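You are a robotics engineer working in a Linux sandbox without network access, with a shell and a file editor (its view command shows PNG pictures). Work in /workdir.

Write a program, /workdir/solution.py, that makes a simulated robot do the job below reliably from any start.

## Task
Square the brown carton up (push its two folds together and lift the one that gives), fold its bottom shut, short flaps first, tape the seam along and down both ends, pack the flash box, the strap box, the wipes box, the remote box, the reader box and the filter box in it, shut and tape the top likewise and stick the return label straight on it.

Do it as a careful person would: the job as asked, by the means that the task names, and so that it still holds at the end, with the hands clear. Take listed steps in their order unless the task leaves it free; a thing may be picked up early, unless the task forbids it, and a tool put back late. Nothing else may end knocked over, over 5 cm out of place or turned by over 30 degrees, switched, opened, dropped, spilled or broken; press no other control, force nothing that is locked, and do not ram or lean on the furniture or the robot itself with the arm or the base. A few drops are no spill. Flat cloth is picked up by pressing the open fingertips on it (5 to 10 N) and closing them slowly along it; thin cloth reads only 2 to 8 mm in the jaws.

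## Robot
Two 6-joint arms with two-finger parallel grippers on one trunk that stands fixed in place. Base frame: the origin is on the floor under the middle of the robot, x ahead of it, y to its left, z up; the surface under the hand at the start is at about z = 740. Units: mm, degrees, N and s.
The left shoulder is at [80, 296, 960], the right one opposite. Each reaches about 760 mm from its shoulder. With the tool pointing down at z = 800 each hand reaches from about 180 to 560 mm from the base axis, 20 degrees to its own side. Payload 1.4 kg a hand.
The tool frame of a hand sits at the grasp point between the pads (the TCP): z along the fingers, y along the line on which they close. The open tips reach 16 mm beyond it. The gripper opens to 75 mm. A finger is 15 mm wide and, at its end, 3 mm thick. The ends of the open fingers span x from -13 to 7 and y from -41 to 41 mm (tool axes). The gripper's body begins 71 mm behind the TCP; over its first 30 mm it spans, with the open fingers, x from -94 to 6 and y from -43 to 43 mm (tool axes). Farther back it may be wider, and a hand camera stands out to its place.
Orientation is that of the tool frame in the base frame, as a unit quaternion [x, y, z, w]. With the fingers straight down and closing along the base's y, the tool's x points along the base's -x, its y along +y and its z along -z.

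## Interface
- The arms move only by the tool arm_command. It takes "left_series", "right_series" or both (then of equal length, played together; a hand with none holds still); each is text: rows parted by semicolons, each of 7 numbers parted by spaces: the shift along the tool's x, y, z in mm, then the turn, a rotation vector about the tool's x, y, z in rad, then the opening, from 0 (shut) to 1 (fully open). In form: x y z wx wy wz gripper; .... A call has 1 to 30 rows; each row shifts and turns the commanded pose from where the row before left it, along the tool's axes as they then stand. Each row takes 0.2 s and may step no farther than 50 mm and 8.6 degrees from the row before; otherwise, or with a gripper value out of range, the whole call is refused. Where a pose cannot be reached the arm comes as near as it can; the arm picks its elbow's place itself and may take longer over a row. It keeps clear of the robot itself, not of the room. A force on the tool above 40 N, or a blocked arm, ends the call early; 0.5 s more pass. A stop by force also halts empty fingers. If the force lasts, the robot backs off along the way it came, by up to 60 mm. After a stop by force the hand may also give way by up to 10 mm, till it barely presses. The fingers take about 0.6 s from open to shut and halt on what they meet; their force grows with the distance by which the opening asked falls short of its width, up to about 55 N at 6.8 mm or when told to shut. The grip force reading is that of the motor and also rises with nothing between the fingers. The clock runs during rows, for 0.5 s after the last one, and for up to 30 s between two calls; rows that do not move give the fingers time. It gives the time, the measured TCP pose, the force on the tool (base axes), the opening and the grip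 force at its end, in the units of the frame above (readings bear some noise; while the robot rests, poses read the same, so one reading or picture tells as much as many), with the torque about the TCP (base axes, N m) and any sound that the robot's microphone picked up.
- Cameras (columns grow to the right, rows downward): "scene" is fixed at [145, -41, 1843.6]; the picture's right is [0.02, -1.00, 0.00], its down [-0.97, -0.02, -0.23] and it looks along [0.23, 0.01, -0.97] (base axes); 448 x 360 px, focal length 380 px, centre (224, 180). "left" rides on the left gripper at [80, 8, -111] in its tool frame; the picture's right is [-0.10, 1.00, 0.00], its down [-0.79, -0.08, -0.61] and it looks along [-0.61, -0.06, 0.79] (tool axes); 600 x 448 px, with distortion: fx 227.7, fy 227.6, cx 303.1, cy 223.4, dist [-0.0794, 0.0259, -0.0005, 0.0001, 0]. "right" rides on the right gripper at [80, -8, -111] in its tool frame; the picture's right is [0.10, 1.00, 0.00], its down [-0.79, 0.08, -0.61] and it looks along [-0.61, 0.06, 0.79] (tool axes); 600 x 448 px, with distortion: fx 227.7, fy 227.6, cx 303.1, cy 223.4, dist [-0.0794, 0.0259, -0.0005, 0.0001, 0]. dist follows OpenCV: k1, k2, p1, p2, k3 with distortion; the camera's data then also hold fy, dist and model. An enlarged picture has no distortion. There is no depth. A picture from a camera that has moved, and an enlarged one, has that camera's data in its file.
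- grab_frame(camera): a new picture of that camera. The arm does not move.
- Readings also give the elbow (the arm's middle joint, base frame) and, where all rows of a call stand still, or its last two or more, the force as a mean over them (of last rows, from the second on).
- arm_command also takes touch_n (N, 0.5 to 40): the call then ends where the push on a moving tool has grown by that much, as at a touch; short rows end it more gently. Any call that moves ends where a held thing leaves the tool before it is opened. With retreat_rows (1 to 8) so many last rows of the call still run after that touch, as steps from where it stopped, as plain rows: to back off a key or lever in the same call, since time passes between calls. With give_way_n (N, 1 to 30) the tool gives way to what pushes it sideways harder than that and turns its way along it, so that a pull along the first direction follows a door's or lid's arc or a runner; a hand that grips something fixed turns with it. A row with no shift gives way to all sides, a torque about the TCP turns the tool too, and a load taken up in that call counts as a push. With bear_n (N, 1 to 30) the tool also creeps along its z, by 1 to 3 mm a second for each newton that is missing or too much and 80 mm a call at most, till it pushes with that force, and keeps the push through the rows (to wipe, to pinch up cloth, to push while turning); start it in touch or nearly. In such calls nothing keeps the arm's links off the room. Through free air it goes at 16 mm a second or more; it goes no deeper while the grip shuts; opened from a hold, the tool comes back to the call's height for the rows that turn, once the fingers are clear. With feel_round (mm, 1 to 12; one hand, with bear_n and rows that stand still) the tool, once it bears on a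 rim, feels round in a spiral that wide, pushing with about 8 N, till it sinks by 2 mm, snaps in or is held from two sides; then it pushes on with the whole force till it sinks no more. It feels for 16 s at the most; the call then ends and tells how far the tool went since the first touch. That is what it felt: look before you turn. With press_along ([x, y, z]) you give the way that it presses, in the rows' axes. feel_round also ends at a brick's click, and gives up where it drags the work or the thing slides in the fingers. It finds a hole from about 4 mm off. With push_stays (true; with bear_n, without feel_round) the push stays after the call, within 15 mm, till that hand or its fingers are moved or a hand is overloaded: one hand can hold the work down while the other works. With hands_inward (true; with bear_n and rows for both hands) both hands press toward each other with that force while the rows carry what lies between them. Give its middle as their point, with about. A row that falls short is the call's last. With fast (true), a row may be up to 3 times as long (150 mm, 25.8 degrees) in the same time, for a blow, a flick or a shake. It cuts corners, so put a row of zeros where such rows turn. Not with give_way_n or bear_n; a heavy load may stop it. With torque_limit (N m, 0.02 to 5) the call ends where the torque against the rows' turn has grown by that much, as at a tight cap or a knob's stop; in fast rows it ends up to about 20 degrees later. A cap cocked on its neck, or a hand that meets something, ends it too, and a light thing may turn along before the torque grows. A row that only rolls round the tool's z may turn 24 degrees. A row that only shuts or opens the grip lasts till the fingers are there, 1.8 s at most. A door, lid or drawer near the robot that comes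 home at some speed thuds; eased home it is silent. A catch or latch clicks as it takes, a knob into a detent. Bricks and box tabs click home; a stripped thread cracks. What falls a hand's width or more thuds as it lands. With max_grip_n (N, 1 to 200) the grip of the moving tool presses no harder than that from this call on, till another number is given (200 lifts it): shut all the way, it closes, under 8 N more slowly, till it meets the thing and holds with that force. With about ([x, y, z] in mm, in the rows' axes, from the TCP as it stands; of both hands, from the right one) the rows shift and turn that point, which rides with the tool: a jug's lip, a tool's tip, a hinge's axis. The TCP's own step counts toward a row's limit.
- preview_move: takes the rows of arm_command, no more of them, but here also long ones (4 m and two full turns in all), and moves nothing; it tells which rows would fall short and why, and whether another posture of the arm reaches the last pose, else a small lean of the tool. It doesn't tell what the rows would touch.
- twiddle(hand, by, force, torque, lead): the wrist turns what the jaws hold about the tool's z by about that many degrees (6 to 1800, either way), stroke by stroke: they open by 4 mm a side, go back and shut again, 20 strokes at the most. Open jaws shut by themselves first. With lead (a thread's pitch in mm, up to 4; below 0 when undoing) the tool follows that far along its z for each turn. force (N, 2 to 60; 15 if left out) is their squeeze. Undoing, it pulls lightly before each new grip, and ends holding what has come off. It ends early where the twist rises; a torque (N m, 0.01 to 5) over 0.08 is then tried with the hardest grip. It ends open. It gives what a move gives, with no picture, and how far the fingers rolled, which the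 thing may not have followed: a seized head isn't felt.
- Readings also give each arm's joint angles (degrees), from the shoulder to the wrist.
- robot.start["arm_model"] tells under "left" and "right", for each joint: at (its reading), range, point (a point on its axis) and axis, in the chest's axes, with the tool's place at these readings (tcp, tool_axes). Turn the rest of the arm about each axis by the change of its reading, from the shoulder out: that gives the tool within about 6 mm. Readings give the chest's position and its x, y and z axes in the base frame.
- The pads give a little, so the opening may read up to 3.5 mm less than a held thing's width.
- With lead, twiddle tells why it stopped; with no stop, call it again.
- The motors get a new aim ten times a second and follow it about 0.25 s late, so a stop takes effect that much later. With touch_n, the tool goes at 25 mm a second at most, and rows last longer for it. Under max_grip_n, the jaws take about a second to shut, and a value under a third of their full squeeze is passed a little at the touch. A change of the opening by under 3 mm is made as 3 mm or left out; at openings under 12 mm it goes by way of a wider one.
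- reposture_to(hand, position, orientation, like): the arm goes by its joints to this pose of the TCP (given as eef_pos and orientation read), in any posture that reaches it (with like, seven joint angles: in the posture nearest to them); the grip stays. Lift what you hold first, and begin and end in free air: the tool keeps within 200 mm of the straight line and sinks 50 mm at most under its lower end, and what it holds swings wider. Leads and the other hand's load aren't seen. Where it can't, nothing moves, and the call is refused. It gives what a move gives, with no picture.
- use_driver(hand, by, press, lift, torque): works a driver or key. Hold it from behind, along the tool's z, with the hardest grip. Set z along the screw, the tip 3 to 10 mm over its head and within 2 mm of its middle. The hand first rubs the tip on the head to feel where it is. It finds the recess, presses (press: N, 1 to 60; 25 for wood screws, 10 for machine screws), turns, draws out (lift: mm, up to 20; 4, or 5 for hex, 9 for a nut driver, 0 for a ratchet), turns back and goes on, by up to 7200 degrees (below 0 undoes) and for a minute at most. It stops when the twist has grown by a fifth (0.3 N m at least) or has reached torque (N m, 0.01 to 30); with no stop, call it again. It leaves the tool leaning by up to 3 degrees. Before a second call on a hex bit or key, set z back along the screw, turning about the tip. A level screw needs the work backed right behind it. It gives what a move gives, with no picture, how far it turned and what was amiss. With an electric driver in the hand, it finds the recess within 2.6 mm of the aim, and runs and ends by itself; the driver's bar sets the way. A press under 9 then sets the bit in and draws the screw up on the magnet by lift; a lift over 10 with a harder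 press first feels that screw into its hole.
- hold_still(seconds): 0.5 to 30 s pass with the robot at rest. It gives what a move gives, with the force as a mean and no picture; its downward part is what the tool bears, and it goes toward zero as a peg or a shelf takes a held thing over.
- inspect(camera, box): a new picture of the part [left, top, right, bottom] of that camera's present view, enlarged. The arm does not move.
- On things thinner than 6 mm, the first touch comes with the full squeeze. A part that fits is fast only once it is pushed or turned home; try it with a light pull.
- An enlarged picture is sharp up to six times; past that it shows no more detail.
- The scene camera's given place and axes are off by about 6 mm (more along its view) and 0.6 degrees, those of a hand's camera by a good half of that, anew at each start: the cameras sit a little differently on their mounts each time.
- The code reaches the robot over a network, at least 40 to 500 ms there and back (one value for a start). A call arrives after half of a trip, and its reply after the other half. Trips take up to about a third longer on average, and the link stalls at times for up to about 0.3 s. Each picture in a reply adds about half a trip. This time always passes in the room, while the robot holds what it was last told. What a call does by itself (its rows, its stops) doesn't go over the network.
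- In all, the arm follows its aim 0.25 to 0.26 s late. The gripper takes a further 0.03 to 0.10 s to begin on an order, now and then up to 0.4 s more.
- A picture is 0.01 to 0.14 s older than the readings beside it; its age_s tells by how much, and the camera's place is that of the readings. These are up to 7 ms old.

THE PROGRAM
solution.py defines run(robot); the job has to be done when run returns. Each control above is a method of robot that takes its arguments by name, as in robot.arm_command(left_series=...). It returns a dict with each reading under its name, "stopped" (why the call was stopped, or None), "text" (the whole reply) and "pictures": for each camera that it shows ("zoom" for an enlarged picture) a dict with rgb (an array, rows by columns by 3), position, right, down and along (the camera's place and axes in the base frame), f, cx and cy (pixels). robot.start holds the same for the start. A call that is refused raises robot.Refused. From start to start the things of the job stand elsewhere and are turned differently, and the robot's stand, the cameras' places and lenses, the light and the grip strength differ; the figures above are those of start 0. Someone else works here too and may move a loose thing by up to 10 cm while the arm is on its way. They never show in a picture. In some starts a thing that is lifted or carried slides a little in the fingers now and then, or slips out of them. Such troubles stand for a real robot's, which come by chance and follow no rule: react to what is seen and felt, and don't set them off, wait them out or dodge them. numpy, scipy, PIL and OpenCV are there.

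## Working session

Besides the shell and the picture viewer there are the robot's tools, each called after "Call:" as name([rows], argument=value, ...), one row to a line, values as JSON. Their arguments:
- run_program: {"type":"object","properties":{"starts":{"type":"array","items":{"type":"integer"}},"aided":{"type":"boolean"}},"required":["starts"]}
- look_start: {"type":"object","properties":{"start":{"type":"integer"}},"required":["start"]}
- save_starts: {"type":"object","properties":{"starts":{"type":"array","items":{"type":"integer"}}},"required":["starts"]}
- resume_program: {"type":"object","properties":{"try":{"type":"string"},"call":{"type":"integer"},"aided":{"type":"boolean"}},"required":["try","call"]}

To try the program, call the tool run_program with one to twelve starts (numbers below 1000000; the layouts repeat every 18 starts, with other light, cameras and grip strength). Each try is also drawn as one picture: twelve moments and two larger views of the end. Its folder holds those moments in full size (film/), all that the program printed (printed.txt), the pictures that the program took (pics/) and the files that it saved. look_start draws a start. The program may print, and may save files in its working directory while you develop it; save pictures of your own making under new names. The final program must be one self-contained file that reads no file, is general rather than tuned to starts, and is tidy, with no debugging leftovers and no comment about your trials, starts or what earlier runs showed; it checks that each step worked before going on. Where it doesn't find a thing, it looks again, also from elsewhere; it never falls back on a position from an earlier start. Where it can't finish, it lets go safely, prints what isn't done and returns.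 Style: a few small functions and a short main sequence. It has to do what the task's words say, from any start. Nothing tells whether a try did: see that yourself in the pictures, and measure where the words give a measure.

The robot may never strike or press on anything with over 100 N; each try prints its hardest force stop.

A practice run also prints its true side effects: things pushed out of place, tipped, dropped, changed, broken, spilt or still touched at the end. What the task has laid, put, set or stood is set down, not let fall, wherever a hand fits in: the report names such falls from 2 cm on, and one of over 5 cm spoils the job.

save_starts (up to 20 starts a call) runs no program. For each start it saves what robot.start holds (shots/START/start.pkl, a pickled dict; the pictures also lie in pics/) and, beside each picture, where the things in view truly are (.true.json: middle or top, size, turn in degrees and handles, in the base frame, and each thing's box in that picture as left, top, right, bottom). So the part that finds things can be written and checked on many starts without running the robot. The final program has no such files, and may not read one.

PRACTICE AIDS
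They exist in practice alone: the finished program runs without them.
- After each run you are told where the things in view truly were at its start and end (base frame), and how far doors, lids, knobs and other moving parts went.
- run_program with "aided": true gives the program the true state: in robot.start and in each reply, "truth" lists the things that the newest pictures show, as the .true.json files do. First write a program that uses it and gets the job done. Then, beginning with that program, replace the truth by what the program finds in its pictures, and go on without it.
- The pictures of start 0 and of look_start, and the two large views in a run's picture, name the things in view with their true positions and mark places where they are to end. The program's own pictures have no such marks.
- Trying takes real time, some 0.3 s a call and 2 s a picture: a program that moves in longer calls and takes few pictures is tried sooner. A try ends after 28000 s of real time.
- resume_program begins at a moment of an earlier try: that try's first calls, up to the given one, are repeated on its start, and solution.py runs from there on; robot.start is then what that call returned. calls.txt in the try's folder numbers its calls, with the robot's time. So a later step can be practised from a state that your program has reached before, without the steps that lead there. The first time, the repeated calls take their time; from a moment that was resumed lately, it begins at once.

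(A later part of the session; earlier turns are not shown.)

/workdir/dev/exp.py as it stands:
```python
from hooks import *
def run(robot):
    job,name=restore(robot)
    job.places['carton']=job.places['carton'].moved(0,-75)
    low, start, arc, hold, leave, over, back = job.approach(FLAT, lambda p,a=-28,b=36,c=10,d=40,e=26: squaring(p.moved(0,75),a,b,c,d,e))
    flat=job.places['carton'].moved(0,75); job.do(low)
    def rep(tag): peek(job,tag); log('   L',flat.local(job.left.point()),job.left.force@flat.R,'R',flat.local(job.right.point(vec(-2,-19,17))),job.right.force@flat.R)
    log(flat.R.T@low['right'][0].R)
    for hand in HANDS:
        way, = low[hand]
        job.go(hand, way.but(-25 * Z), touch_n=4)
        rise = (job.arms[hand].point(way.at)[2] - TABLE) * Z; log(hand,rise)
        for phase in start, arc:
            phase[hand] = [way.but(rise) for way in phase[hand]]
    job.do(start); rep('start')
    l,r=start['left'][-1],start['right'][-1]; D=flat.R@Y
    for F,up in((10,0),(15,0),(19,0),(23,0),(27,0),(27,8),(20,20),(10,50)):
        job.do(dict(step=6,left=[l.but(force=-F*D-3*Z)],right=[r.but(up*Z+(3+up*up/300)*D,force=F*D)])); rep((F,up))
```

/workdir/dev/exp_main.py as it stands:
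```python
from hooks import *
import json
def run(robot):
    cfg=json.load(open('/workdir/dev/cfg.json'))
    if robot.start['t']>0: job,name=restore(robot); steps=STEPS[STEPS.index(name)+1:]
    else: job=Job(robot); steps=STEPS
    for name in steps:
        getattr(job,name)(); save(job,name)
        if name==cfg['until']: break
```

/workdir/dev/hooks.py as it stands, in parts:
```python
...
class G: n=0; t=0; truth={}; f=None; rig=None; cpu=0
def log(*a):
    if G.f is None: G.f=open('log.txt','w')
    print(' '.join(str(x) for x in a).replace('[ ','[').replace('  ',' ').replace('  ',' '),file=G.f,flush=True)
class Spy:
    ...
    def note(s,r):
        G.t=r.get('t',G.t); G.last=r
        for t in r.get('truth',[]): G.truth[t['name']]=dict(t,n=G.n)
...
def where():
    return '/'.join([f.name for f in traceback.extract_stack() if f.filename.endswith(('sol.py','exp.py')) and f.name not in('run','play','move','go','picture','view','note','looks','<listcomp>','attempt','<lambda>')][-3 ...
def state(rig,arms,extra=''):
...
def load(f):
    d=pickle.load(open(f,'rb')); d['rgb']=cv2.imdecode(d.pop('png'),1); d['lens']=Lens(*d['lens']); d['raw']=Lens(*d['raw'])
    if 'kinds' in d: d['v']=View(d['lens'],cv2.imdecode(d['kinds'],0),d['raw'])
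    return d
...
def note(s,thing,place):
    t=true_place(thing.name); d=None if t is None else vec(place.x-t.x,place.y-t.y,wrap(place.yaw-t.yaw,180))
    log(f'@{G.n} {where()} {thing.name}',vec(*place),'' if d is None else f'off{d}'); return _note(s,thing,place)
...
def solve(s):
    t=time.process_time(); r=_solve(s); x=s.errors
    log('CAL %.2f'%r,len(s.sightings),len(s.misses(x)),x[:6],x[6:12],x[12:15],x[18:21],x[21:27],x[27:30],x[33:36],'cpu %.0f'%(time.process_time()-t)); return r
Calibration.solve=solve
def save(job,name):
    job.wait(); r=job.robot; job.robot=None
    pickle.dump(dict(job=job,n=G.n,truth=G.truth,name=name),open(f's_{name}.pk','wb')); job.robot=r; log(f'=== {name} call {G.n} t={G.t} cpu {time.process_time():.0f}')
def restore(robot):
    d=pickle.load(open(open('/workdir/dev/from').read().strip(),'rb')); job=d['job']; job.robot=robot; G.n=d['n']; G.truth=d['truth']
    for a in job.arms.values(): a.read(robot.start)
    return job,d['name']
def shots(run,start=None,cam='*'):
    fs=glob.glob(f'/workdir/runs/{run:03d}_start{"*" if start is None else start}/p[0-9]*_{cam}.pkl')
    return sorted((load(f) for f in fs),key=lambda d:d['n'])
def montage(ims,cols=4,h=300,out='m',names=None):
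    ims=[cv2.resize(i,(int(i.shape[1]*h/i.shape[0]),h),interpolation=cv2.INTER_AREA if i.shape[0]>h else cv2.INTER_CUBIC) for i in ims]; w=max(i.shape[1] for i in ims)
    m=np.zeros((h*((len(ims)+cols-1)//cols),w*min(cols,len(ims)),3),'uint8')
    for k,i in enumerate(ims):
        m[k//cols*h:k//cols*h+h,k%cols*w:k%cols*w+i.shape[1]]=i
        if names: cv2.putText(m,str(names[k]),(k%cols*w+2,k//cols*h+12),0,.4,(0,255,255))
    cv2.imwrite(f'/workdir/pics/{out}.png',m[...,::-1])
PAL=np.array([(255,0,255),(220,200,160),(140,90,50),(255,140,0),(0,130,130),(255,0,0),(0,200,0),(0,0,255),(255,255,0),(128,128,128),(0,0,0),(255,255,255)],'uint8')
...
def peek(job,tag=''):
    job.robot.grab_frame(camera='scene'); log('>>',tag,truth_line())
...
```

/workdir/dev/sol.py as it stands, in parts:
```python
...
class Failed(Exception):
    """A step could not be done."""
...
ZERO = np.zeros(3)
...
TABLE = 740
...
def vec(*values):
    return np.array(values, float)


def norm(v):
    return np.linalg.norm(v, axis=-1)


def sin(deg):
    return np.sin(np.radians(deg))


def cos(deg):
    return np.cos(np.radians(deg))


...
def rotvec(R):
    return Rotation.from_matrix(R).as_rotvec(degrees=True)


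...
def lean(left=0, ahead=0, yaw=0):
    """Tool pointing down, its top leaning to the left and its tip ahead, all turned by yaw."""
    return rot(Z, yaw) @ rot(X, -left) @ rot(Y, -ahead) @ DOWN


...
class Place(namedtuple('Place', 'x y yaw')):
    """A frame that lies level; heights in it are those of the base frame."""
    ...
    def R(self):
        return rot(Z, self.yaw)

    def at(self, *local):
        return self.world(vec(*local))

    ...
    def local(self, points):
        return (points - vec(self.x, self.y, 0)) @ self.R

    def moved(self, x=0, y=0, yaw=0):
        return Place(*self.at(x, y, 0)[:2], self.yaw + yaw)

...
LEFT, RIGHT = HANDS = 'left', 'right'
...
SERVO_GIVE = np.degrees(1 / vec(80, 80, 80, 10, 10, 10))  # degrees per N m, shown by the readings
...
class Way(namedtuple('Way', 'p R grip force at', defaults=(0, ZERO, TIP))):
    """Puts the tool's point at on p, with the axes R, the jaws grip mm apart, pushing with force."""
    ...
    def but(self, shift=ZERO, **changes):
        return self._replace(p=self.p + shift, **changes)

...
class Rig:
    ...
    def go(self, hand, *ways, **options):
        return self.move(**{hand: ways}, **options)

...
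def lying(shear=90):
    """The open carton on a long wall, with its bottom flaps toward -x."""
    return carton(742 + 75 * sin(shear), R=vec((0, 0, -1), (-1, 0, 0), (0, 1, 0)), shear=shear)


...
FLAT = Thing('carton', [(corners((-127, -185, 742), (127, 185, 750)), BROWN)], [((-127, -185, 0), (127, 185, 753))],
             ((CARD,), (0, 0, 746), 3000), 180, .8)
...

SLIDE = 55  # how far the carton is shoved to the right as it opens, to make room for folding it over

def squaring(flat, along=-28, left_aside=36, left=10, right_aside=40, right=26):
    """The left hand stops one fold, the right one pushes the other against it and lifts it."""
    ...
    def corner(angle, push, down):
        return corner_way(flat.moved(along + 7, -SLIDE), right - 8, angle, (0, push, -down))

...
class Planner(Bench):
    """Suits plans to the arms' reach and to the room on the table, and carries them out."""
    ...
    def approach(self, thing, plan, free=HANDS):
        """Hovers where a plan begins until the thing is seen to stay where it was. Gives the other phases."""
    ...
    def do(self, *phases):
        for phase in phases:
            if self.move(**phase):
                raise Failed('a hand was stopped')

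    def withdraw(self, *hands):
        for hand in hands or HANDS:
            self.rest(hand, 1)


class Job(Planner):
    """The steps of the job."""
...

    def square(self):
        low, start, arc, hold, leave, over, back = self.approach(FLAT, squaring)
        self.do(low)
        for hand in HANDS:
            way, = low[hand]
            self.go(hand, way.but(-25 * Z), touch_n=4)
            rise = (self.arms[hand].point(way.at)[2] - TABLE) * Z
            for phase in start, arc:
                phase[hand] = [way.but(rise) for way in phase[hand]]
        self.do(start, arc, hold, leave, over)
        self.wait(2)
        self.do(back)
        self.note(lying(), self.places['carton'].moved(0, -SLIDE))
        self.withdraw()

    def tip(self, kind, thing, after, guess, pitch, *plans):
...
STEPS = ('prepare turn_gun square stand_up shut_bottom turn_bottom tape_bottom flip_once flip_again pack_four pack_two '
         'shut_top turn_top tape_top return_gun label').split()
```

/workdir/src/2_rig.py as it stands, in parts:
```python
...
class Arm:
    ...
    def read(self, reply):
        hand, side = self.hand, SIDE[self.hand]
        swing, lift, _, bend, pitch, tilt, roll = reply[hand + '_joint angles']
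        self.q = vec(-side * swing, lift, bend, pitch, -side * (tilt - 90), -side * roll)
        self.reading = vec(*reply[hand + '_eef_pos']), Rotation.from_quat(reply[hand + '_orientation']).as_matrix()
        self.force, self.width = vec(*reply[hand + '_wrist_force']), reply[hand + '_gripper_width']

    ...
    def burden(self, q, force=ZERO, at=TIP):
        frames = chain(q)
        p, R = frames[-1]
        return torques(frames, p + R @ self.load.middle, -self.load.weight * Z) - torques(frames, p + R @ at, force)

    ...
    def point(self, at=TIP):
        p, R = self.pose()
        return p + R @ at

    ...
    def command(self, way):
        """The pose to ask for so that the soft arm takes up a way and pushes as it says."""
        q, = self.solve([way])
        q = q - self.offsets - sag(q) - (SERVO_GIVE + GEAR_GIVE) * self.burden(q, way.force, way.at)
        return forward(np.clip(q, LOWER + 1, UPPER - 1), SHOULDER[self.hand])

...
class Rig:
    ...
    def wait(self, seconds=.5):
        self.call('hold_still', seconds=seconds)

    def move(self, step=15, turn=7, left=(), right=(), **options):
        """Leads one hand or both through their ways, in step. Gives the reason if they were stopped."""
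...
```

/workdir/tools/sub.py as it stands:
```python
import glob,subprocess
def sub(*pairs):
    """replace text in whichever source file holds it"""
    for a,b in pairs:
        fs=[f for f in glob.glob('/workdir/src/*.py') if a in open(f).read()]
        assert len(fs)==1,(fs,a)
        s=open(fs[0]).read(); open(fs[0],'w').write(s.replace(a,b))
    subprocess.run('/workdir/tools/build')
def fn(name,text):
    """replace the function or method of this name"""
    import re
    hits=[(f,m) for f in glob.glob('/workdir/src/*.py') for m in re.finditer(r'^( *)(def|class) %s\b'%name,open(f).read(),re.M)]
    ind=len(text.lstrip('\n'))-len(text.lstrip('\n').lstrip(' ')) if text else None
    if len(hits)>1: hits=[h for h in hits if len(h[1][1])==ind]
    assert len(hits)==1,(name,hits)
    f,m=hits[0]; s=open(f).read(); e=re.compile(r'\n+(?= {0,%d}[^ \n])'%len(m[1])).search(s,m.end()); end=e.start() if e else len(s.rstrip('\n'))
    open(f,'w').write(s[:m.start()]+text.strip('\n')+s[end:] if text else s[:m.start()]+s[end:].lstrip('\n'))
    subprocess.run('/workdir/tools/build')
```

```bash
cd /workdir; sed -n 1,110p dev/steps.py | cut -c1-260; tools/lg 95 11 . 60
```

```text
from calib import *
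def square(b,o,yaw=0):
    M=rot(Z,yaw); at=lambda x,y,z: V(*o[:2],0)+M@V(x,y,z)
    L=M@lean(42,10); R=M@lean(-42,28); low=V(-2,-19,17); g=35/75
    lt=lambda y,z,F=(0,0,0): tip(at(-32,y,z),L,0,M@V(*F))
    rt=lambda y,z,F=(0,0,0),R=R: tip(at(-32,y,z),R,g,M@V(*F),low)
    b.play({'left':b.jline('left',*lt(118,830)[:2],0),'right':b.jline('right',*rt(-272,830)[:2],g)})
    b.both([lt(118,760)],[rt(-272,760)])
    b.go('right',rt(-272,735),touch_n=4); zr=tipat(b,'right',low)[2]
    b.go('right',rt(-272,zr+7))
    b.go('left',lt(118,735),touch_n=4); zl=tipat(b,'left')[2]
    b.go('left',lt(117,zl,(0,0,-2)))
    b.go('right',rt(-257,zr+7,(0,3,0)),step=5); parts(b)
    def arc(th): return -110-150*np.cos(th*D),zr+2+150*np.sin(th*D)
    for th,F in((5,15),(10,15),(16,12),(30,6),(60,4),(88,3)):
        y,z=arc(th)
        b.both([lt(116,zl,(0,-F,-3))],[rt(y+3,z,(0,F,0))],step=6); parts(b)
    b.mem['sq']=(o,yaw,zr)
def over(b):
    o,yaw,zr=b.mem['sq']; M=rot(Z,yaw); at=lambda x,y,z: V(*o[:2],0)+M@V(x,y,z); g=35/75
    def rt(th,F,r=143): return tip(at(-25,-108-r*np.cos(th*D),744+r*np.sin(th*D)),M@lean(-42+max(0,th-90)*.5,20),g,M@V(*F))
    b.go('right',rt(92,(0,2.5,-8)),step=5); parts(b)
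    b.go('left',tip(at(-32,145,775),M@lean(42,10),0),tip(at(-32,300,900),lean(30,10),0),step=15); parts(b)
    for th,F in((110,(0,1,-7)),(128,(0,0,-4)),(146,(0,0,-3)),(120,(0,0,-2)),(90,(0,0,0))):
        b.go('right',rt(th,F),step=8); parts(b)
    b.go('right',rt(85,(0,0,0),190),step=8); parts(b)
H=('left','right'); S={'left':1,'right':-1}
def clamp(h,c,yaw,a,out=0,F=0,side=48,half=111.5):
    s=S[h]; M=rot(Z,yaw)
    return tip(c+M@V(0,s*(half+out),0),M@rot(Y,-a)@rot(X,-s*side)@DOWN,0,M@V(0,-s*F,0),V(-2,-3*s,16))
def carry(b,way,step=15,**k):
    b.both(*[[clamp(h,*w,**k) for w in way] for h in H],step=step)
def reach(b,c,yaw,a,up=90,**k):
    b.play({h:b.jline(h,*clamp(h,c+Z*up,yaw,a,35,**k)[:3]) for h in H})
    carry(b,[(c,yaw,a,20)],**k); carry(b,[(c,yaw,a,0,0),(c,yaw,a,0,5)],step=5,**k)
def leave(b,c,yaw,a,up=90,**k):
    carry(b,[(c,yaw,a,0,0),(c,yaw,a,25,0)],step=5,**k); carry(b,[(c+Z*up,yaw,a,35,0)],**k)
def shortflaps(b,c,yaw,zh,fwd=20):
    M=rot(Z,yaw)
    def w(h,be,r=62,lift=0):
        s=S[h]; d=V(0,-s*np.sin(be*D),np.cos(be*D)); n=V(0,s*np.cos(be*D),np.sin(be*D))
        side=np.interp(be,(0,80,150),(45,30,18)); f=np.interp(be,(0,60,150),(fwd,8,3))
        return tip(V(*c[:2],zh)+M@(V(0,s*110,0)+d*r+n*(1.5+lift)),M@rot(Y,-f)@rot(X,-s*side)@DOWN@rot(Z,90*s),0,M@(-n*(2 if be>10 and not lift else 0)))
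    b.log([[int(margin(h,*w(h,be)[:2])) for be in(0,30,60,90,150)] for h in H])
    b.play({h:b.jline(h,*w(h,0,lift=30)[:3]) for h in H})
    for bs in((0,20,40),(60,75,90),(105,120,135),(150,)):
        b.both(*[[w(h,be) for be in bs] for h in H],step=10); carton(b)
    b.both(*[[w(h,be,lift=1) for be in(130,110,90)]+[w(h,90,lift=120)] for h in H],step=10); carton(b)
def hug(h,c,yaw,a,out=0,F=0,side=27,half=111.5):
    s=S[h]; M=rot(Z,yaw)
    return tip(c+M@V(0,s*(half+out),0),M@rot(Y,-a)@rot(X,-s*side)@DOWN,0,M@V(0,-s*F,0),V(-2,-4*s,14))
def hugs(b,way,step=15,tag='',**k):
    b.both(*[[hug(h,*w,**k) for w in way] for h in H],step=step,tag=tag)
def hugon(b,c,yaw,a,up=70,F=9,**k):
    b.play({h:b.jline(h,*hug(h,c+Z*up,yaw,a,35,**k)[:3]) for h in H})
    hugs(b,[(c,yaw,a,20)],**k); hugs(b,[(c,yaw,a,0,0),(c,yaw,a,0,F)],step=5,**k)
def hugoff(b,c,yaw,a,up=70,a1=None,**k):
    hugs(b,[(c,yaw,a,0,0),(c,yaw,a,25,0)],step=5,**k); hugs(b,[(c+Z*up,yaw,a if a1 is None else a1,35,0)],**k)
def quarter(b,c,yaw,end,yaw1,far,a0=60,F=9):
    """turn by 90 deg, the near end up; far: how far the far lower edge lies beyond the grip"""
    hugon(b,c,yaw,a0,F=F); carton(b); low=c[2]-740
    for ts in((0,),(15,30),(45,60),(75,90)):
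        way=[]
        for t in ts:
            p=c+(V(*end,0)-c)*t/90; p[2]=740+low*np.cos(t*D)+far*np.sin(t*D)+16
            way.append((p,yaw+(yaw1-yaw)*t/90,a0-t,0,F))
        hugs(b,way); parts(b)
    p=V(*end,740+far-2); hugs(b,[(p,yaw1,a0-90,0,F)],step=4); carton(b)
    hugoff(b,p,yaw1,a0-90,60,0); parts(b)
def cpose(b):
    T=b.truth; l,r=[V(*T[f'brown carton {h} wall']['centre']) for h in H]
    return (l+r)/2,np.arctan2(r[0]-l[0],l[1]-r[1])/D
def shift(b,c,yaw,c1,yaw1,a=15,F=7):
    hugon(b,c,yaw,a,F=F); hugs(b,[(c+Z*14,yaw,a,0,F),(c1+Z*14,yaw1,a,0,F),(c1-Z*3,yaw1,a,0,F)],step=10); hugoff(b,c1,yaw1,a,110,25)
def caz(b):
    c,yaw=cpose(b); return V(*c[:2],0),yaw-90
def swivel(b,c,az,c1,az1,z,fwd=40):
    """drag the carton by its far long flap"""
    w=lambda c,az,up,g: (c+rot(Z,az)@V(0,74,z+up),rot(Z,az)@lean(0,fwd),g)
    b.jmove('left',*w(c,az,45,.6)); b.go('left',w(c,az,0,.6),step=10); b.go('left',w(c,az,0,0))
    b.go('left',*[w(c+(c1-c)*k/8,az+(az1-az)*k/8,3,0) for k in range(9)],w(c1,az1,0,0),step=10,turn=4)
    b.go('left',w(c1,az1,0,.6)); b.go('left',w(c1,az1,50,.6))
def gunspot(b):
    t=b.truth['red tape gun']; G=rot(Z,t['yaw']); return V(*t['centre'])-G@V(94,17,0),t['yaw']
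def gunpick(b,o,yaw,phi,flip,gf):
    G=rot(Z,yaw); R=G@lean(0,phi)@rot(Z,flip); p=o+G@V(gf,0,0); p[2]=767
    b.log('pick margin',margin('right',p,R),margin('right',p+Z*90,R))
    b.jmove('right',p+Z*90,R,.8); b.go('right',(p,R,.8),step=12); b.hold(.5); b.go('right',(p,R,0))
    o=V(*o[:2],769); b.mem['gun']=(R.T@(o+G@ROLLER-p),R.T@G); b.load['right']=[(4.6,R.T@(o+G@V(60,10,4)-p))]
def gunlie(b,o,yaw,up): return gunway(b,V(*o[:2],769+up)+rot(Z,yaw)@ROLLER,rot(Z,yaw))
def gundrop(b,o,yaw):
    b.go('right',gunlie(b,o,yaw,4),step=8); b.load['right']=[]; b.go('right',gunlie(b,o,yaw,0))
    b.go('right',(None,None,.8)); b.by('right',Z*90,step=15); del b.mem['gun']
def flapway(h,c,az,zh,be,s,r=60,lift=0,F=2,over=0):
    k=S[h]; M=rot(Z,az); d=V(0,-k*np.sin(be*D),np.cos(be*D)); n=V(0,k*np.cos(be*D),np.sin(be*D))
    return tip(V(*c[:2],zh)+M@(V(s,k*(74-over),0)+d*r+n*(1.5+lift)),M@rot(Z,30 if k>0 else -5)@rot(X,-k*55)@DOWN,0,M@(-n*F),V(-2,-3*k,16))
def longflaps(b,c,az,zh):
    ss={'left':-25,'right':15}
    b.log([[int(margin(h,*flapway(h,c,az,zh,be,ss[h])[:2])) for be in(0,30,60,90)] for h in H])
    b.play({h:b.jline(h,*flapway(h,c,az,zh,0,ss[h],r=100,lift=35,F=0)[:3]) for h in H})
    b.both(*[[flapway(h,c,az,zh,0,ss[h],lift=20,F=0)] for h in H],step=15)
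    for bs in((0,15,30),(45,60),(75,90)):
        b.both(*[[flapway(h,c,az,zh,be,ss[h],F=min(4.5,be/14)) for be in bs] for h in H],step=8); parts(b)
def caz(b):
    t=b.truth['brown carton inside']; return V(*t['top'][:2],0),(t['yaw']+135)%180-135
def longflaps(b,c,az,zh):
    sw=lambda h,be: -15-S[h]*np.interp(be,(55,80),(0,18))
    b.play({h:b.jline(h,*flapway(h,c,az,zh,0,-15,r=100,lift=35,F=0)[:3]) for h in H})
    b.both(*[[flapway(h,c,az,zh,0,-15,r=66,lift=l,F=0) for l in(20,2)] for h in H],step=10)
    for bs in((0,8,15),(22,30),(45,60),(75,90)):
@138 approach/find carton [537.9 143.5 22.5] off[-4.2 -2. 0.5]
@144 approach/find carton [540.9 143.5 22.5] off[-1.2 -2. 0.5]
#145 t=212.7 approach/do l p[441. 316.6 832.3] e[1.5 1.9 2.3] F[-0.8 0.3 0.2] w0.0 q[18 32 104 34 33 -12] 
#145 t=212.7 approach/do r p[594. -52.2 831.4] e[3. -1. 1.4] F[1.1 0.6 -0.8] w35.0 q[19 47 82 2 -24 20] 
#146 t=214.5 do l p[441.4 316. 757.6] e[1.9 1.3 2.6] F[-0.3 0.5 0.] w0.0 q[17 42 108 20 33 -13] 
#146 t=214.5 do r p[593.9 -52.2 758.7] e[2.9 -1. 3.7] F[0.9 -0.4 1.] w35.0 q[19 55 85 -9 -24 20] 
[[-0.7 -0. 0.7]
#147 t=216.1 l p[438.6 315.7 742.] e[-0. 0. -0.] F[-0.1 -0.1 -0.5] w0.0 q[18 44 108 18 33 -13] stopped in row 2 (left hand): the force on the tool changed by as much 
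left [0. 0. 2.]
#148 t=217.8 r p[587.2 -35.4 757.2] e[0. 0. -0.] F[0.8 0.5 -0.1] w35.0 q[19 57 85 -11 -24 20] stopped in row 2 (right hand): the force on the tool changed by as muc 
right [0. 0. 7.5]
#149 t=219.8 do l p[439.8 315.1 741.5] e[-1.6 5. -0.5] F[-2.6 1.8 3.7] w0.0 q[17 44 108 17 32 -13] 
#149 t=219.8 do r p[574.5 -32.7 747.5] e[-10.1 2.7 -7.] F[1.5 -2.1 1.] w35.1 q[21 56 87 -10 -24 22] 
>> start bbf=0 bw=178 fbf=0 lbf=0 lw=2 rbf=-0 rtf=-0 rw=2 in[471. 205. 819.]
#151 t=221.2 do l p[442.6 311.3 743.2] e[1.2 1.2 1.2] F[-3.4 10. 1.5] w0.0 q[17 44 109 16 33 -14] 
#151 t=221.2 do r p[577.1 -27.8 751.9] e[-6.3 4.8 -2.6] F[7. -8.6 -1.1] w35.8 q[21 56 86 -10 -24 22] 
>> (10, 0) bbf=0 bw=178 fbf=0 lbf=0 lw=2 rbf=-0 rtf=-0 rw=2 in[472. 204. 820.]
#153 t=222.4 do l p[442.6 309. 742.5] e[1.2 -1.1 0.6] F[-7.5 12.7 2.4] w0.0 q[17 44 109 16 33 -13] 
#153 t=222.4 do r p[577.4 -24.4 752.8] e[-6. 8.3 -1.7] F[5.2 -13.4 -0.4] w36.1 q[22 56 86 -10 -24 22] 
>> (15, 0) bbf=0 bw=178 fbf=0 lbf=0 lw=2 rbf=-0 rtf=-0 rw=2 in[473. 204. 820.]
#155 t=224.1 do l p[442. 314.9 742.2] e[0. -0. 0.] F[-0.4 -1.1 0.5] w0.0 q[17 43 109 16 32 -13] stopped in row 2 (right hand): the arm was blocked; the commanded pose 
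#155 t=224.1 do r p[577.8 -16.8 759.5] e[-0. 0. -0.] F[-0.8 -1.9 -0.8] w35.1 q[22 56 86 -11 -21 21] stopped in row 2 (right hand): the arm was blocked; the commanded pose 
Traceback (most recent call last):
sol.Failed: a hand was stopped
```

```bash
cd /workdir; cat runs/095_start11/log.txt | cut -c1-220 | tail -40; cat shots/0/pics/000_scene.true.json | python3 -c "
import json,sys
d=json.load(sys.stdin)
d=d if isinstance(d,list) else d.get('things',d)
for t in d:
    if 'carton' in t['name']: print(t)
" | cut -c1-420
```

```text
@138 approach/find carton [537.9 143.5 22.5] off[-4.2 -2. 0.5]
#139 t=204.1 approach/hover/travel l p[438.8 317.7 832.7] e[2.4 3. 2.7] F[-1.9 -0.8 0.1] w0.0 q[18 31 104 34 33 -12] 
#140 t=209.5 approach/hover/travel r p[590.3 -54. 830.3] e[2.3 -2.8 0.3] F[0.1 -0.3 0.5] w35.0 q[19 46 82 4 -24 20] 
@144 approach/find carton [540.9 143.5 22.5] off[-1.2 -2. 0.5]
#145 t=212.7 approach/do l p[441. 316.6 832.3] e[1.5 1.9 2.3] F[-0.8 0.3 0.2] w0.0 q[18 32 104 34 33 -12] 
#145 t=212.7 approach/do r p[594. -52.2 831.4] e[3. -1. 1.4] F[1.1 0.6 -0.8] w35.0 q[19 47 82 2 -24 20] 
#146 t=214.5 do l p[441.4 316. 757.6] e[1.9 1.3 2.6] F[-0.3 0.5 0. ] w0.0 q[17 42 108 20 33 -13] 
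#146 t=214.5 do r p[593.9 -52.2 758.7] e[2.9 -1. 3.7] F[0.9 -0.4 1. ] w35.0 q[19 55 85 -9 -24 20] 
[[-0.7 -0. 0.7]
 [0.3 0.9 0.4]
 [-0.6 0.5 -0.6]]
#147 t=216.1 l p[438.6 315.7 742. ] e[-0. 0. -0.] F[-0.1 -0.1 -0.5] w0.0 q[18 44 108 18 33 -13] stopped in row 2 (left hand): the force on the tool changed by as much 
left [0. 0. 2.]
#148 t=217.8 r p[587.2 -35.4 757.2] e[0. 0. -0.] F[0.8 0.5 -0.1] w35.0 q[19 57 85 -11 -24 20] stopped in row 2 (right hand): the force on the tool changed by as muc 
right [0. 0. 7.5]
#149 t=219.8 do l p[439.8 315.1 741.5] e[-1.6 5. -0.5] F[-2.6 1.8 3.7] w0.0 q[17 44 108 17 32 -13] 
#149 t=219.8 do r p[574.5 -32.7 747.5] e[-10.1 2.7 -7. ] F[1.5 -2.1 1. ] w35.1 q[21 56 87 -10 -24 22] 
>> start bbf=0 bw=178 fbf=0 lbf=0 lw=2 rbf=-0 rtf=-0 rw=2 in[471. 205. 819.]
 L [-27.7 122.3 741.5] [-1.7 2.7 3.7] R [-36.4 -250.6 747.5] [0.6 -2.5 1. ]
#151 t=221.2 do l p[442.6 311.3 743.2] e[1.2 1.2 1.2] F[-3.4 10. 1.5] w0.0 q[17 44 109 16 33 -14] 
#151 t=221.2 do r p[577.1 -27.8 751.9] e[-6.3 4.8 -2.6] F[7. -8.6 -1.1] w35.8 q[21 56 86 -10 -24 22] 
>> (10, 0) bbf=0 bw=178 fbf=0 lbf=0 lw=2 rbf=-0 rtf=-0 rw=2 in[472. 204. 820.]
 L [-26.6 117.7 743.2] [0.7 10.5 1.5] R [-32.1 -247.1 751.9] [ 3.2 -10.6 -1.1]
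#153 t=222.4 do l p[442.6 309. 742.5] e[1.2 -1.1 0.6] F[-7.5 12.7 2.4] w0.0 q[17 44 109 16 33 -13] 
#153 t=222.4 do r p[577.4 -24.4 752.8] e[-6. 8.3 -1.7] F[ 5.2 -13.4 -0.4] w36.1 q[22 56 86 -10 -24 22] 
>> (15, 0) bbf=0 bw=178 fbf=0 lbf=0 lw=2 rbf=-0 rtf=-0 rw=2 in[473. 204. 820.]
 L [-27.4 115.6 742.5] [-2.1 14.6 2.4] R [-30.5 -244. 752.8] [-0.3 -14.4 -0.4]
#155 t=224.1 do l p[442. 314.9 742.2] e[0. -0. 0.] F[-0.4 -1.1 0.5] w0.0 q[17 43 109 16 32 -13] stopped in row 2 (right hand): the arm was blocked; the commanded pose 
#155 t=224.1 do r p[577.8 -16.8 759.5] e[-0. 0. -0.] F[-0.8 -1.9 -0.8] w35.1 q[22 56 86 -11 -21 21] stopped in row 2 (right hand): the arm was blocked; the commanded pose 
Traceback (most recent call last):
 File "solution.py", line 4, in run
 try: exp.run(hooks.Spy(robot))
   ~~~~~~~^^^^^^^^^^^^^^^^^^
 File "/workdir/dev/exp.py", line 18, in run
 job.do(dict(step=6,left=[l.but(force=-F*D-3*Z)],right=[r.but(up*Z+(3+up*up/300)*D,force=F*D)])); rep((F,up))
 ~~~~~~^^^^^^^^^^^^^^^^^^^^^^^^^^^^^^^^^^^^^^^^^^^^^^^^^^^^^^^^^^^^^^^^^^^^^^^^^^^^^^^^^^^^^^^^^
 File "/workdir/dev/sol.py", line 1333, in do
 raise Failed('a hand was stopped')
sol.Failed: a hand was stopped

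{'name': 'brown carton', 'centre': [400.0, 5.0, 742.0], 'size': [220.0, 101.0, 4.0], 'yaw': -90.0, 'tilt': 0, 'foot_top_z': [740.0, 743.0]}
{'name': 'brown carton inside', 'top': [355.0, 5.0, 818.0], 'size': [208.0, 138.0], 'yaw': -90.0}
{'name': 'brown carton front bottom flap', 'centre': [311.0, 5.0, 742.0], 'handles': [[281.0, 41.0, 742.0]], 'moves': 'turns', 'axis': [0.0, 1.0, 0.0], 'pivot': [349.0, 5.0, 742.0], 'now': 0.0, 'shut_open': [90.0, 0.0], 'box': [169, 209, 243, 221]}
{'name': 'brown carton left bottom flap', 'centre': [315.0, 40.0, 748.0], 'handles': [[285.0, 16.0, 749.0]], 'moves': 'turns', 'axis': [0.0, -1.0, 0.03], 'pivot': [353.0, 40.0, 748.0], 'now': 0.0, 'shut_open': [90.0, 0.0], 'box': [169, 192, 219, 218]}
{'name': 'brown carton back bottom flap', 'centre': [311.0, -145.0, 751.0], 'handles': [[281.0, -180.0, 751.0]], 'moves': 'turns', 'axis': [0.0, -1.0, 0.0], 'pivot': [349.0, -145.0, 751.0], 'now': 0.0, 'shut_open': [90.0, 0.0], 'box': [221, 195, 295, 220]}
{'name': 'brown carton left wall', 'centre': [400.0, 40.0, 748.0], 'moves': 'turns', 'axis': [-1.0, 0.0, 0.0], 'pivot': [400.0, -35.0, 749.0], 'now': 2.0, 'shut_open': [90.0, 0.0], 'box': [169, 161, 204, 193]}
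{'name': 'brown carton back wall', 'centre': [400.0, -145.0, 751.0], 'moves': 'turns', 'axis': [-1.0, 0.0, 0.0], 'pivot': [400.0, -255.0, 749.0], 'now': 178.0, 'shut_open': [90.0, 0.0], 'box': [246, 161, 296, 195]}
{'name': 'brown carton front top flap', 'centre': [489.0, 5.0, 742.0], 'handles': [[519.0, 5.0, 742.0]], 'moves': 'turns', 'axis': [0.0, -1.0, 0.0], 'pivot': [451.0, 5.0, 742.0], 'now': 0.0, 'shut_open': [90.0, 0.0], 'box': [173, 137, 222, 145]}
```

```bash
cd /workdir; tail -4 runs/095_start11/calls.txt | cut -c1-700; ls runs/095_start11 | head -30; grep -rhoE "the arm was blocked[^\"]{0,300}" runs/*/printed.txt runs/*/calls.txt 2>/dev/null | sort | uniq -c | sort -rn | head -5; cd dev; python3 -c "
from hooks import *
job=pickle.load(open('/workdir/runs/093_start11/s_turn_gun.pk','rb'))['job']
flat=Place(540.9,143.5,22.5).moved(0,75)
for hand,y,s in(('right',-250,-1),('left',116,1)):
  a=job.arms[hand]
  for aside,ahead in((36,10),(40,26),(40,45),(55,26),(55,45),(65,30)):
    w=Way(flat.at(-28,y,748),lean(s*aside,ahead,flat.yaw),0,-s*15*flat.R@Y)
    q,=a.solve([w]); p,R=a.command(w); p0,R0=a.command(w.but(force=ZERO))
    print(hand,aside,ahead,q.round(),a.burden(q,w.force,w.at),(SERVO_GIVE*a.burden(q,w.force,w.at)).round(),norm(p-p0).round(),norm(rotvec(R.T@R0)).round())
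"
```

```text
152 221.3 s grab_frame
153 222.4 s arm_command
154 222.4 s grab_frame
155 224.1 s arm_command
calls.txt
film
film.png
log.txt
p0138_scene.pkl
p0142_scene.pkl
p0143_left.pkl
p0144_right.pkl
pics
printed.txt
solution.py
right 36 10 [ 17. 107. -24.  88. -36.   1.] [-7.6 -0.3 -0.2 -0.3  2.2 -0.5] [-5. -0. -0. -2. 13. -3.] 69.0 11.0
right 40 26 [ 16.  72.  52.  27. -39.  13.] [-8.7 -0.4 -0.5 -0.4  2.1 -0.5] [-6. -0. -0. -2. 12. -3.] 97.0 17.0
right 40 45 [ 17.  60.  89. -20. -31.  27.] [-8.7 -0.3 -0.5 -0.2  2.3 -0.5] [-6. -0. -0. -1. 13. -3.] 101.0 19.0
right 55 26 [ 12.  78.  49.  22. -53.  19.] [-8.7 -0.6 -0.7 -0.4  1.7 -0.4] [-6. -0. -1. -3. 10. -2.] 86.0 15.0
right 55 45 [ 14.  66.  87. -29. -43.  39.] [-8.7 -0.5 -0.8 -0.3  2.  -0.4] [-6. -0. -1. -2. 11. -2.] 93.0 18.0
right 65 30 [ 11.  78.  60.   0. -60.  33.] [-8.7 -0.7 -0.8 -0.4  1.4 -0.3] [-6. -0. -1. -2.  8. -2.] 80.0 14.0
left 36 10 [ 17.  44. 108.  12.  34. -14.] [ 5.7  0.3  0.6  0.3 -2.1  0.5] [  4.   0.   0.   2. -12.   3.] 63.0 14.0
left 40 26 [ 17.  38. 129. -23.  32. -26.] [ 5.7  0.3  0.6  0.3 -2.1  0.5] [  4.   0.   0.   2. -12.   3.] 62.0 15.0
left 40 45 [ 13.  42. 145. -62.  19. -37.] [ 5.7  0.6  1.1  0.4 -2.3  0.5] [  4.   0.   1.   2. -13.   3.] 67.0 17.0
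left 55 26 [ 22.  46. 129. -36.  47. -32.] [ 5.7  0.   0.   0.  -1.6  0.4] [ 4.  0.  0.  0. -9.  2.] 52.0 12.0
left 55 45 [ 18.  53. 144. -78.  32. -48.] [ 5.7  0.2  0.4  0.1 -2.   0.4] [  4.   0.   0.   1. -11.   2.] 60.0 15.0
left 65 30 [ 25.  55. 132. -58.  53. -45.] [ 5.7 -0.1 -0.2 -0.1 -1.4  0.3] [ 4. -0. -0. -0. -8.  2.] 48.0 11.0
```

```bash
cd /workdir; cat > dev/exp.py <<'E'
from hooks import *
def run(robot):
    job,name=restore(robot)
    job.places['carton']=job.places['carton'].moved(0,-75)
    plan=lambda p: squaring(p.moved(0,75),-28,36,10,56,38)
    low, start, arc, hold, leave, over, back = job.approach(FLAT, plan)
    flat=job.places['carton'].moved(0,75); job.do(low)
    def rep(tag): peek(job,tag); log('   L',flat.local(job.left.point()),job.left.force@flat.R,'R',flat.local(job.right.point(vec(-2,-19,17))),job.right.force@flat.R)
    for hand in HANDS:
        way, = low[hand]
        job.go(hand, way.but(-25 * Z), touch_n=4)
        rise = (job.arms[hand].point(way.at)[2] - TABLE) * Z; log(hand,rise)
        for phase in start, arc:
            phase[hand] = [way.but(rise) for way in phase[hand]]
    job.do(start); rep('start')
    l,r=start['left'][-1],start['right'][-1]; D=flat.R@Y
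    for F,up in((8,0),(10,14),(12,14),(14,14),(16,14),(18,14),(20,14),(22,14),(24,14)):
        s=job.move(step=6,left=[l.but(force=-F*D-6*Z)],right=[r.but(up*Z+(3+up*up/300)*D,force=F*D)]); rep((F,up))
        if s: log(s); break
E
tools/from 93 11 turn_gun
```

```text
093_start11 137
```

Call:
resume_program(try="093_start11", call=137, aided=true)

```text
start 11: the program ran to its end; ended at 228 s after 31 calls; force stops 0; side effects: rt carton is still touched; rt carton right is still touched; picture: runs/096_start11/film.png
truly, at the start (base frame, mm): brown carton middle [514.0, 215.0, 742.0], turned -68.0 degrees; flash box middle [635.0, 508.0, 764.0], turned -91.0 degrees; brown carton inside top [473.0, 198.0, 818.0], turned -68.0 degrees; strap box middle [634.0, 418.0, 760.0], turned -91.0 degrees; wipes box middle [430.0, 511.0, 758.0], turned -91.0 degrees; remote box middle [421.0, 422.0, 757.0], turned -91.0 degrees; reader box middle [524.0, 420.0, 755.0], turned -91.0 degrees; filter box middle [530.0, 510.0, 754.0], turned -91.0 degrees; return label middle [624.0, -329.0, 815.0], turned -89.0 degrees; brown carton back bottom flap middle [489.0, 42.0, 751.0], turned to 0.0 degrees (shut 90.0, open 0.0); brown carton front bottom flap middle [432.0, 181.0, 742.0], turned to 0.0 degrees (shut 90.0, open 0.0); brown carton right bottom flap middle [506.0, 11.0, 744.0], turned to -0.0 degrees (shut 90.0, open 0.0); brown carton left bottom flap middle [422.0, 215.0, 748.0], turned to 0.0 degrees (shut 90.0, open 0.0); red tape gun middle [514.0, -129.0, 769.0], turned 7.0 degrees; brown carton back wall middle [571.0, 76.0, 751.0], turned to 178.0 degrees (shut 90.0, open 0.0); brown carton left wall middle [501.0, 247.0,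 748.0], turned to 2.0 degrees (shut 90.0, open 0.0)
truly, at the end (base frame, mm): flash box middle [635.0, 508.0, 764.0], turned -91.0 degrees; brown carton inside top [467.0, 208.0, 832.0], turned -68.0 degrees; strap box middle [634.0, 418.0, 760.0], turned -91.0 degrees; wipes box middle [430.0, 511.0, 758.0], turned -91.0 degrees; reader box middle [524.0, 420.0, 755.0], turned -91.0 degrees; filter box middle [530.0, 510.0, 754.0], turned -91.0 degrees; return label middle [624.0, -329.0, 815.0], turned -89.0 degrees; brown carton right wall middle [581.0, 46.0, 781.0], turned to 2.0 degrees (shut 90.0, open 0.0); brown carton right bottom flap middle [502.0, 14.0, 781.0], turned to -0.0 degrees (shut 90.0, open 0.0); brown carton left wall middle [499.0, 249.0, 758.0], turned to 2.0 degrees (shut 90.0, open 0.0); brown carton left bottom flap middle [420.0, 217.0, 758.0], turned to 0.0 degrees (shut 90.0, open 0.0); brown carton back wall middle [568.0, 79.0, 783.0], turned to 178.0 degrees (shut 90.0, open 0.0); brown carton back bottom flap middle [485.0, 46.0, 783.0], turned to 0.0 degrees (shut 90.0, open 0.0); brown carton front bottom flap middle [430.0, 182.0, 755.0], turned to 0.0 degrees (shut 90.0, open 0.0); brown carton right top flap middle [660.0, 78.0, 781.0], turned to -0.0 degrees (shut 90.0, open 0.0); brown carton left top flap middle [577.0, 281.0, 757.0], turned to 0.0 degrees (shut 90.0, open 0.0)
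truly, parts that move: brown carton back bottom flap turns from 90 (shut) to 0 (open) degrees: 0 at the start, 0 to 0 on the way, 0 at the end; brown carton front bottom flap turns from 90 (shut) to 0 (open) degrees: 0 at the start, 0 to 0 on the way, 0 at the end; brown carton right bottom flap turns from 90 (shut) to 0 (open) degrees: -0 at the start, -0 to -0 on the way, -0 at the end; brown carton left bottom flap turns from 90 (shut) to 0 (open) degrees: 0 at the start, 0 to 0 on the way, 0 at the end; brown carton back wall turns from 90 (shut) to 0 (open) degrees: 178 at the start, 178 to 178 on the way, 178 at the end; brown carton left wall turns from 90 (shut) to 0 (open) degrees: 2 at the start, 2 to 2 on the way, 2 at the end; brown carton left top flap turns from 90 (shut) to 0 (open) degrees: 0 at the start, 0 to 0 on the way, 0 at the end; brown carton front top flap turns from 90 (shut) to 0 (open) degrees: 0 at the start, 0 to 0 on the way, 0 at the end
```

```bash
cd /workdir; cat > tools/last <<'E'
#!/bin/bash
# last [start] : folder of the newest run (of that start)
ls -d /workdir/runs/[0-9]*_start${1:-*} | sort | tail -1
E
chmod +x tools/last; grep -v '^#' $(tools/last)/log.txt | cut -c1-400
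```

```text
@138 approach/find carton [537.9 143.5 22.5] off[-4.2 -2. 0.5]
@144 approach/find carton [539.9 143.5 22.2] off[-2.2 -2. 0.2]
left [0. 0. 2.3]
right [0. 0. 5.8]
>> start bbf=0 bw=178 fbf=0 lbf=0 ltf=0 lw=2 rbf=-0 rtf=-0 rw=2 in[468. 205. 819.]
 L [-27.9 122. 741.8] [-0.7 2.9 3.6] R [-37.3 -246.1 747.1] [2.5 -1.9 -0.9]
>> (8, 0) bbf=0 bw=178 fbf=0 lbf=0 ltf=0 lw=2 rbf=-0 rtf=-0 rw=2 in[467. 206. 824.]
 L [-28.4 118.1 742.5] [-0.4 9.3 5.7] R [-38.8 -231.6 752.9] [1.7 -4.9 0. ]
>> (10, 14) bbf=0 bw=178 fbf=0 lbf=0 ltf=0 lw=2 rbf=-0 rtf=-0 rw=2 in[466. 209. 827.]
 L [-28.8 117.3 742.2] [-0.2 11.6 6.8] R [-39.8 -229. 766.6] [-2.3 -6.9 0.6]
>> (12, 14) bbf=0 bw=178 fbf=0 lbf=0 ltf=0 lw=2 rbf=-0 rtf=-0 rw=2 in[467. 208. 828.]
 L [-29. 115.7 742.5] [-0.3 9.8 5.3] R [-38.4 -229.2 767.9] [0.8 -9.8 0.8]
>> (14, 14) bbf=0 bw=178 fbf=0 lbf=0 ltf=0 lw=2 rbf=-0 rtf=-0 rw=2 in[467. 207. 828.]
 L [-29.2 115.2 742.2] [-0.6 11.5 6. ] R [-38.2 -228. 768.5] [ 0.5 -10.8 0.3]
>> (16, 14) bbf=0 bw=178 fbf=0 lbf=0 ltf=0 lw=2 rbf=-0 rtf=-0 rw=2 in[467. 207. 829.]
 L [-29.3 113.9 742.7] [1. 13.8 4.2] R [-37.3 -227.1 772.4] [ 0.1 -12.6 0.8]
>> (18, 14) bbf=0 bw=178 fbf=0 lbf=0 ltf=0 lw=2 rbf=-0 rtf=-0 rw=2 in[467. 208. 830.]
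 L [-29.4 112.5 742.9] [-0.3 17. 4. ] R [-35.7 -226.2 777. ] [ 3. -16.6 -0.1]
>> (20, 14) bbf=0 bw=178 fbf=0 lbf=0 ltf=0 lw=2 rbf=-0 rtf=-0 rw=2 in[467. 207. 830.]
 L [-28.9 112. 743.2] [0.1 17.6 5.9] R [-37.2 -225.5 778. ] [-0.9 -16.6 1.3]
>> (22, 14) bbf=0 bw=178 fbf=0 lbf=0 ltf=0 lw=2 rbf=-0 rtf=-0 rw=2 in[467. 208. 831.]
 L [-28.9 111.1 743.4] [0.3 20.2 4.8] R [-36.1 -224.4 779.2] [ 1.9 -19.9 2.2]
>> (24, 14) bbf=0 bw=178 fbf=0 lbf=0 ltf=0 lw=2 rbf=-0 rtf=-0 rw=2 in[467. 208. 832.]
 L [-29.4 109.7 743.7] [1.5 23. 5.7] R [-35.8 -223.1 782.2] [ 0.1 -22.3 2.5]
```

```bash
cd /workdir/tools; cat > /tmp/e.py <<'E'
from sub import *
sub(("SLIDE = 55  # how far the carton is shoved to the right as it opens, to make room for folding it over",
     "SLIDE = 60  # how far the opened carton is shoved to the right, to make room for folding it over"))
fn('squaring','''
def squaring(flat, along=-28, left_aside=36, left=10, right_aside=46, right=26):
    """The left hand stops one fold, and the right one pushes the other against it, lifts it and folds it over."""
    def stop(y, z, push=0, down=0):
        return Way(flat.at(along, 185 + y, TABLE + z), lean(left_aside, left, flat.yaw), 0, flat.R @ (0, -push, -down))

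    def poke(y, z, push=0):
        return Way(flat.at(along, y - 185, TABLE + z), lean(-right_aside, right, flat.yaw), 35, push * flat.R @ Y,
                   vec(6, -17.5, 16.5))

    def arc(*stops):
        return dict(step=6, left=[stop(1, 0, push, 4) for _, push in stops],
                    right=[poke(151 - 150 * cos(angle), 3.5 + 150 * sin(angle), push) for angle, push in stops])

    def corner(angle, push, down, slide=SLIDE):
        return Way(flat.at(along + 7, -33 - slide - 143 * cos(angle), 744 + 143 * sin(angle)),
                   lean(-42 + max(0, angle - 90) / 2, right - 8, flat.yaw), 35, flat.R @ (0, push, -down))

    along = np.clip(along, -38, 30)
    return (dict(left=[stop(8, 90)], right=[poke(-15, 90)]), dict(left=[stop(8, 15)], right=[poke(-15, 15)]),
            dict(left=[stop(5, 0, 0, 3)], right=[poke(-15, 9.5), poke(-7, 9.5), poke(-2, 9.5), poke(4, 9.5)]),
            arc((2.5, 5), (5, 9), (8, 17), (12, 17), (18, 13), (30, 8), (45, 6)), arc((60, 4), (88, 3)),
            dict(step=5, right=[corner(92, 2.5, 8, 0)]),
            dict(step=8, left=[stop(14, 8), stop(14, 35), stop(4, 35), stop(4 - SLIDE, 35, 3)],
                 right=[corner(92, 2.5, 8, 0), *2 * [corner(92, 2.5, 4, 0)], corner(92, 2.5, 4)]),
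            dict(left=[stop(30 - SLIDE, 45), stop(175 - SLIDE, 190)]),
            dict(step=8, right=[corner(110, 1, 7), corner(128, 0, 4), corner(146, 0, 3)]),
            dict(step=8, right=[corner(120, 0, 2), corner(90, 0, 0), corner(85, 0, 0).but(55 * Z)]))
''')
fn('corner_way','')
sub(('''    def withdraw(self, *hands):''','''    def steer(self, hand, ways, axes=(1, 1, 1), within=1):
        """Goes through ways in free air and makes up, along these axes, for what friction holds the arm back."""
        bias = ZERO
        for way in ways:
            for _ in range(4):
                self.do({hand: [way.but(bias)]})
                miss = (way.p - self.arms[hand].point(way.at)) * axes
                if norm(miss) < within:
                    break
                bias = bias + miss

    def touch(self, hand, way, reach=25):
        """Lowers a hand from a way until it touches something. Gives the height of its point there."""
        if not self.go(hand, way.but(-reach * Z), touch_n=4):
            raise Failed(f'the {hand} hand touches nothing')
        return self.arms[hand].point(way.at)[2]

    def withdraw(self, *hands):'''))
fn('square','''
    def square(self):
        low, near, crack, *rest, back = self.approach(FLAT, squaring)
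        self.do(low)
        rise = {hand: self.touch(hand, *low[hand]) - TABLE for hand in HANDS}
        for phase in near, crack:
            phase[LEFT] = [way.but(rise[LEFT] * Z) for way in phase[LEFT]]
        self.do({LEFT: near[LEFT]})
        self.steer(RIGHT, [way.but((rise[RIGHT] - 1.3) * Z) for way in near[RIGHT]], Z)
        self.do(crack, *rest)
        self.wait(2)
        self.do(back)
        self.note(lying(), self.places['carton'].moved(0, 75 - SLIDE))
        self.withdraw()
''')
E
python3 /tmp/e.py; cd ..; python3 - <<'E'
import re
s=open('dev/hooks.py').read()
a=s.index('def save(job,name)'); b=s.index('def shots(')
s=s[:a]+'''def save(job,name):
    job.wait(); r=job.robot; job.robot=None
    pickle.dump(dict(job=job,n=G.n,truth=G.truth,name=name,key=keyof(G.last)),open(f's_{name}.pk','wb')); job.robot=r; log(f'=== {name} call {G.n} t={G.t} cpu {time.process_time():.0f} wall {time.time()-G.t0:.0f}')
def keyof(r): return vec(r['t'],*r['left_eef_pos'],*r['right_eef_pos'])
def restore(robot):
    best=None
    for f in sorted(glob.glob('/workdir/runs/*/s_*.pk'),reverse=True):
        try: d=pickle.load(open(f,'rb'))
        except Exception: continue
        miss=norm(np.r_[d['job'].left.reading[0],d['job'].right.reading[0]]-keyof(robot.start)[1:])+(abs(d['key'][0]-robot.start['t']) if 'key' in d else .3)
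        if best is None or miss<best[0]: best=miss,d,f
        if miss<.6: break
    miss,d,f=best; log('RESTORED',f,'miss %.1f'%miss); job=d['job']; job.robot=robot; G.n=d['n']; G.truth=d['truth']
    if 'key' not in d and d['name'] in('prepare','turn_gun'): job.note(FLAT,job.places['carton'].moved(0,-75))
    for a in job.arms.values(): a.read(robot.start)
    return job,d['name']
'''+s[b:]
s=s.replace("cpu=0","cpu=0; t0=time.time(); peeks=()")
s+='''
_do=Planner.do
def do(s,*phases):
    for p in phases:
        _do(s,p)
        if any(k in [f.name for f in traceback.extract_stack()] for k in G.peeks) and not any(k in where() for k in('steer','approach')): peek(s)
Planner.do=do
'''
s=s.replace("'attempt','<lambda>')","'attempt','<lambda>','do')")
open('dev/hooks.py','w').write(s)
open('dev/exp_main.py','w').write('''from hooks import *
import json
def run(robot):
    cfg=json.load(open('/workdir/dev/cfg.json')); G.peeks=cfg.get('peeks',())
    if robot.start['t']>0: job,name=restore(robot); steps=STEPS[STEPS.index(name)+1:]
    else: job=Job(robot); steps=STEPS
    for name in steps:
        getattr(job,name)(); save(job,name)
        if name==cfg['until']: break
''')
E
cp dev/exp_main.py dev/exp.py; echo '{"until":"square","peeks":["square"]}' > dev/cfg.json
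```

```text
Traceback (most recent call last):
  File "/tmp/e.py", line 1, in <module>
    from sub import *
ModuleNotFoundError: No module named 'sub'
```

Call:
resume_program(try="093_start11", call=137, aided=true)

```text
start 11: the program ran to its end; ended at 257 s after 29 calls; force stops 0; side effects: none; picture: runs/097_start11/film.png
truly, at the start (base frame, mm): brown carton middle [514.0, 215.0, 742.0], turned -68.0 degrees; flash box middle [635.0, 508.0, 764.0], turned -91.0 degrees; brown carton inside top [473.0, 198.0, 818.0], turned -68.0 degrees; strap box middle [634.0, 418.0, 760.0], turned -91.0 degrees; wipes box middle [430.0, 511.0, 758.0], turned -91.0 degrees; remote box middle [421.0, 422.0, 757.0], turned -91.0 degrees; reader box middle [524.0, 420.0, 755.0], turned -91.0 degrees; filter box middle [530.0, 510.0, 754.0], turned -91.0 degrees; return label middle [624.0, -329.0, 815.0], turned -89.0 degrees; brown carton back bottom flap middle [489.0, 42.0, 751.0], turned to 0.0 degrees (shut 90.0, open 0.0); brown carton front bottom flap middle [432.0, 181.0, 742.0], turned to 0.0 degrees (shut 90.0, open 0.0); brown carton right bottom flap middle [506.0, 11.0, 744.0], turned to -0.0 degrees (shut 90.0, open 0.0); brown carton left bottom flap middle [422.0, 215.0, 748.0], turned to 0.0 degrees (shut 90.0, open 0.0); red tape gun middle [514.0, -129.0, 769.0], turned 7.0 degrees; brown carton back wall middle [571.0, 76.0, 751.0], turned to 178.0 degrees (shut 90.0, open 0.0); brown carton left wall middle [501.0, 247.0, 748.0], turned to 2.0 degrees (shut 90.0, open 0.0)
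truly, at the end (base frame, mm): flash box middle [635.0, 508.0, 764.0], turned -91.0 degrees; brown carton inside top [481.0, 185.0, 818.0], turned -67.0 degrees; strap box middle [634.0, 418.0, 760.0], turned -91.0 degrees; wipes box middle [430.0, 511.0, 758.0], turned -91.0 degrees; remote box middle [421.0, 422.0, 757.0], turned -91.0 degrees; reader box middle [524.0, 420.0, 755.0], turned -91.0 degrees; filter box middle [530.0, 510.0, 754.0], turned -91.0 degrees; return label middle [624.0, -329.0, 815.0], turned -89.0 degrees; red tape gun middle [411.0, -290.0, 769.0], turned 70.0 degrees
truly, parts that move: brown carton back bottom flap turns from 90 (shut) to 0 (open) degrees: 0 at the start, 0 to 0 on the way, 0 at the end; brown carton front bottom flap turns from 90 (shut) to 0 (open) degrees: 0 at the start, 0 to 0 on the way, 0 at the end; brown carton right bottom flap turns from 90 (shut) to 0 (open) degrees: -0 at the start, -0 to -0 on the way, -0 at the end; brown carton left bottom flap turns from 90 (shut) to 0 (open) degrees: 0 at the start, 0 to 0.4 on the way, 0.4 at the end; brown carton back wall turns from 90 (shut) to 0 (open) degrees: 178 at the start, 178 to 178 on the way, 178 at the end; brown carton left wall turns from 90 (shut) to 0 (open) degrees: 2 at the start, 2 to 2 on the way, 2 at the end; brown carton left top flap turns from 90 (shut) to 0 (open) degrees: 0 at the start, 0 to 0 on the way, 0 at the end; brown carton front top flap turns from 90 (shut) to 0 (open) degrees: 0 at the start, 0 to 0 on the way, 0 at the end
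```

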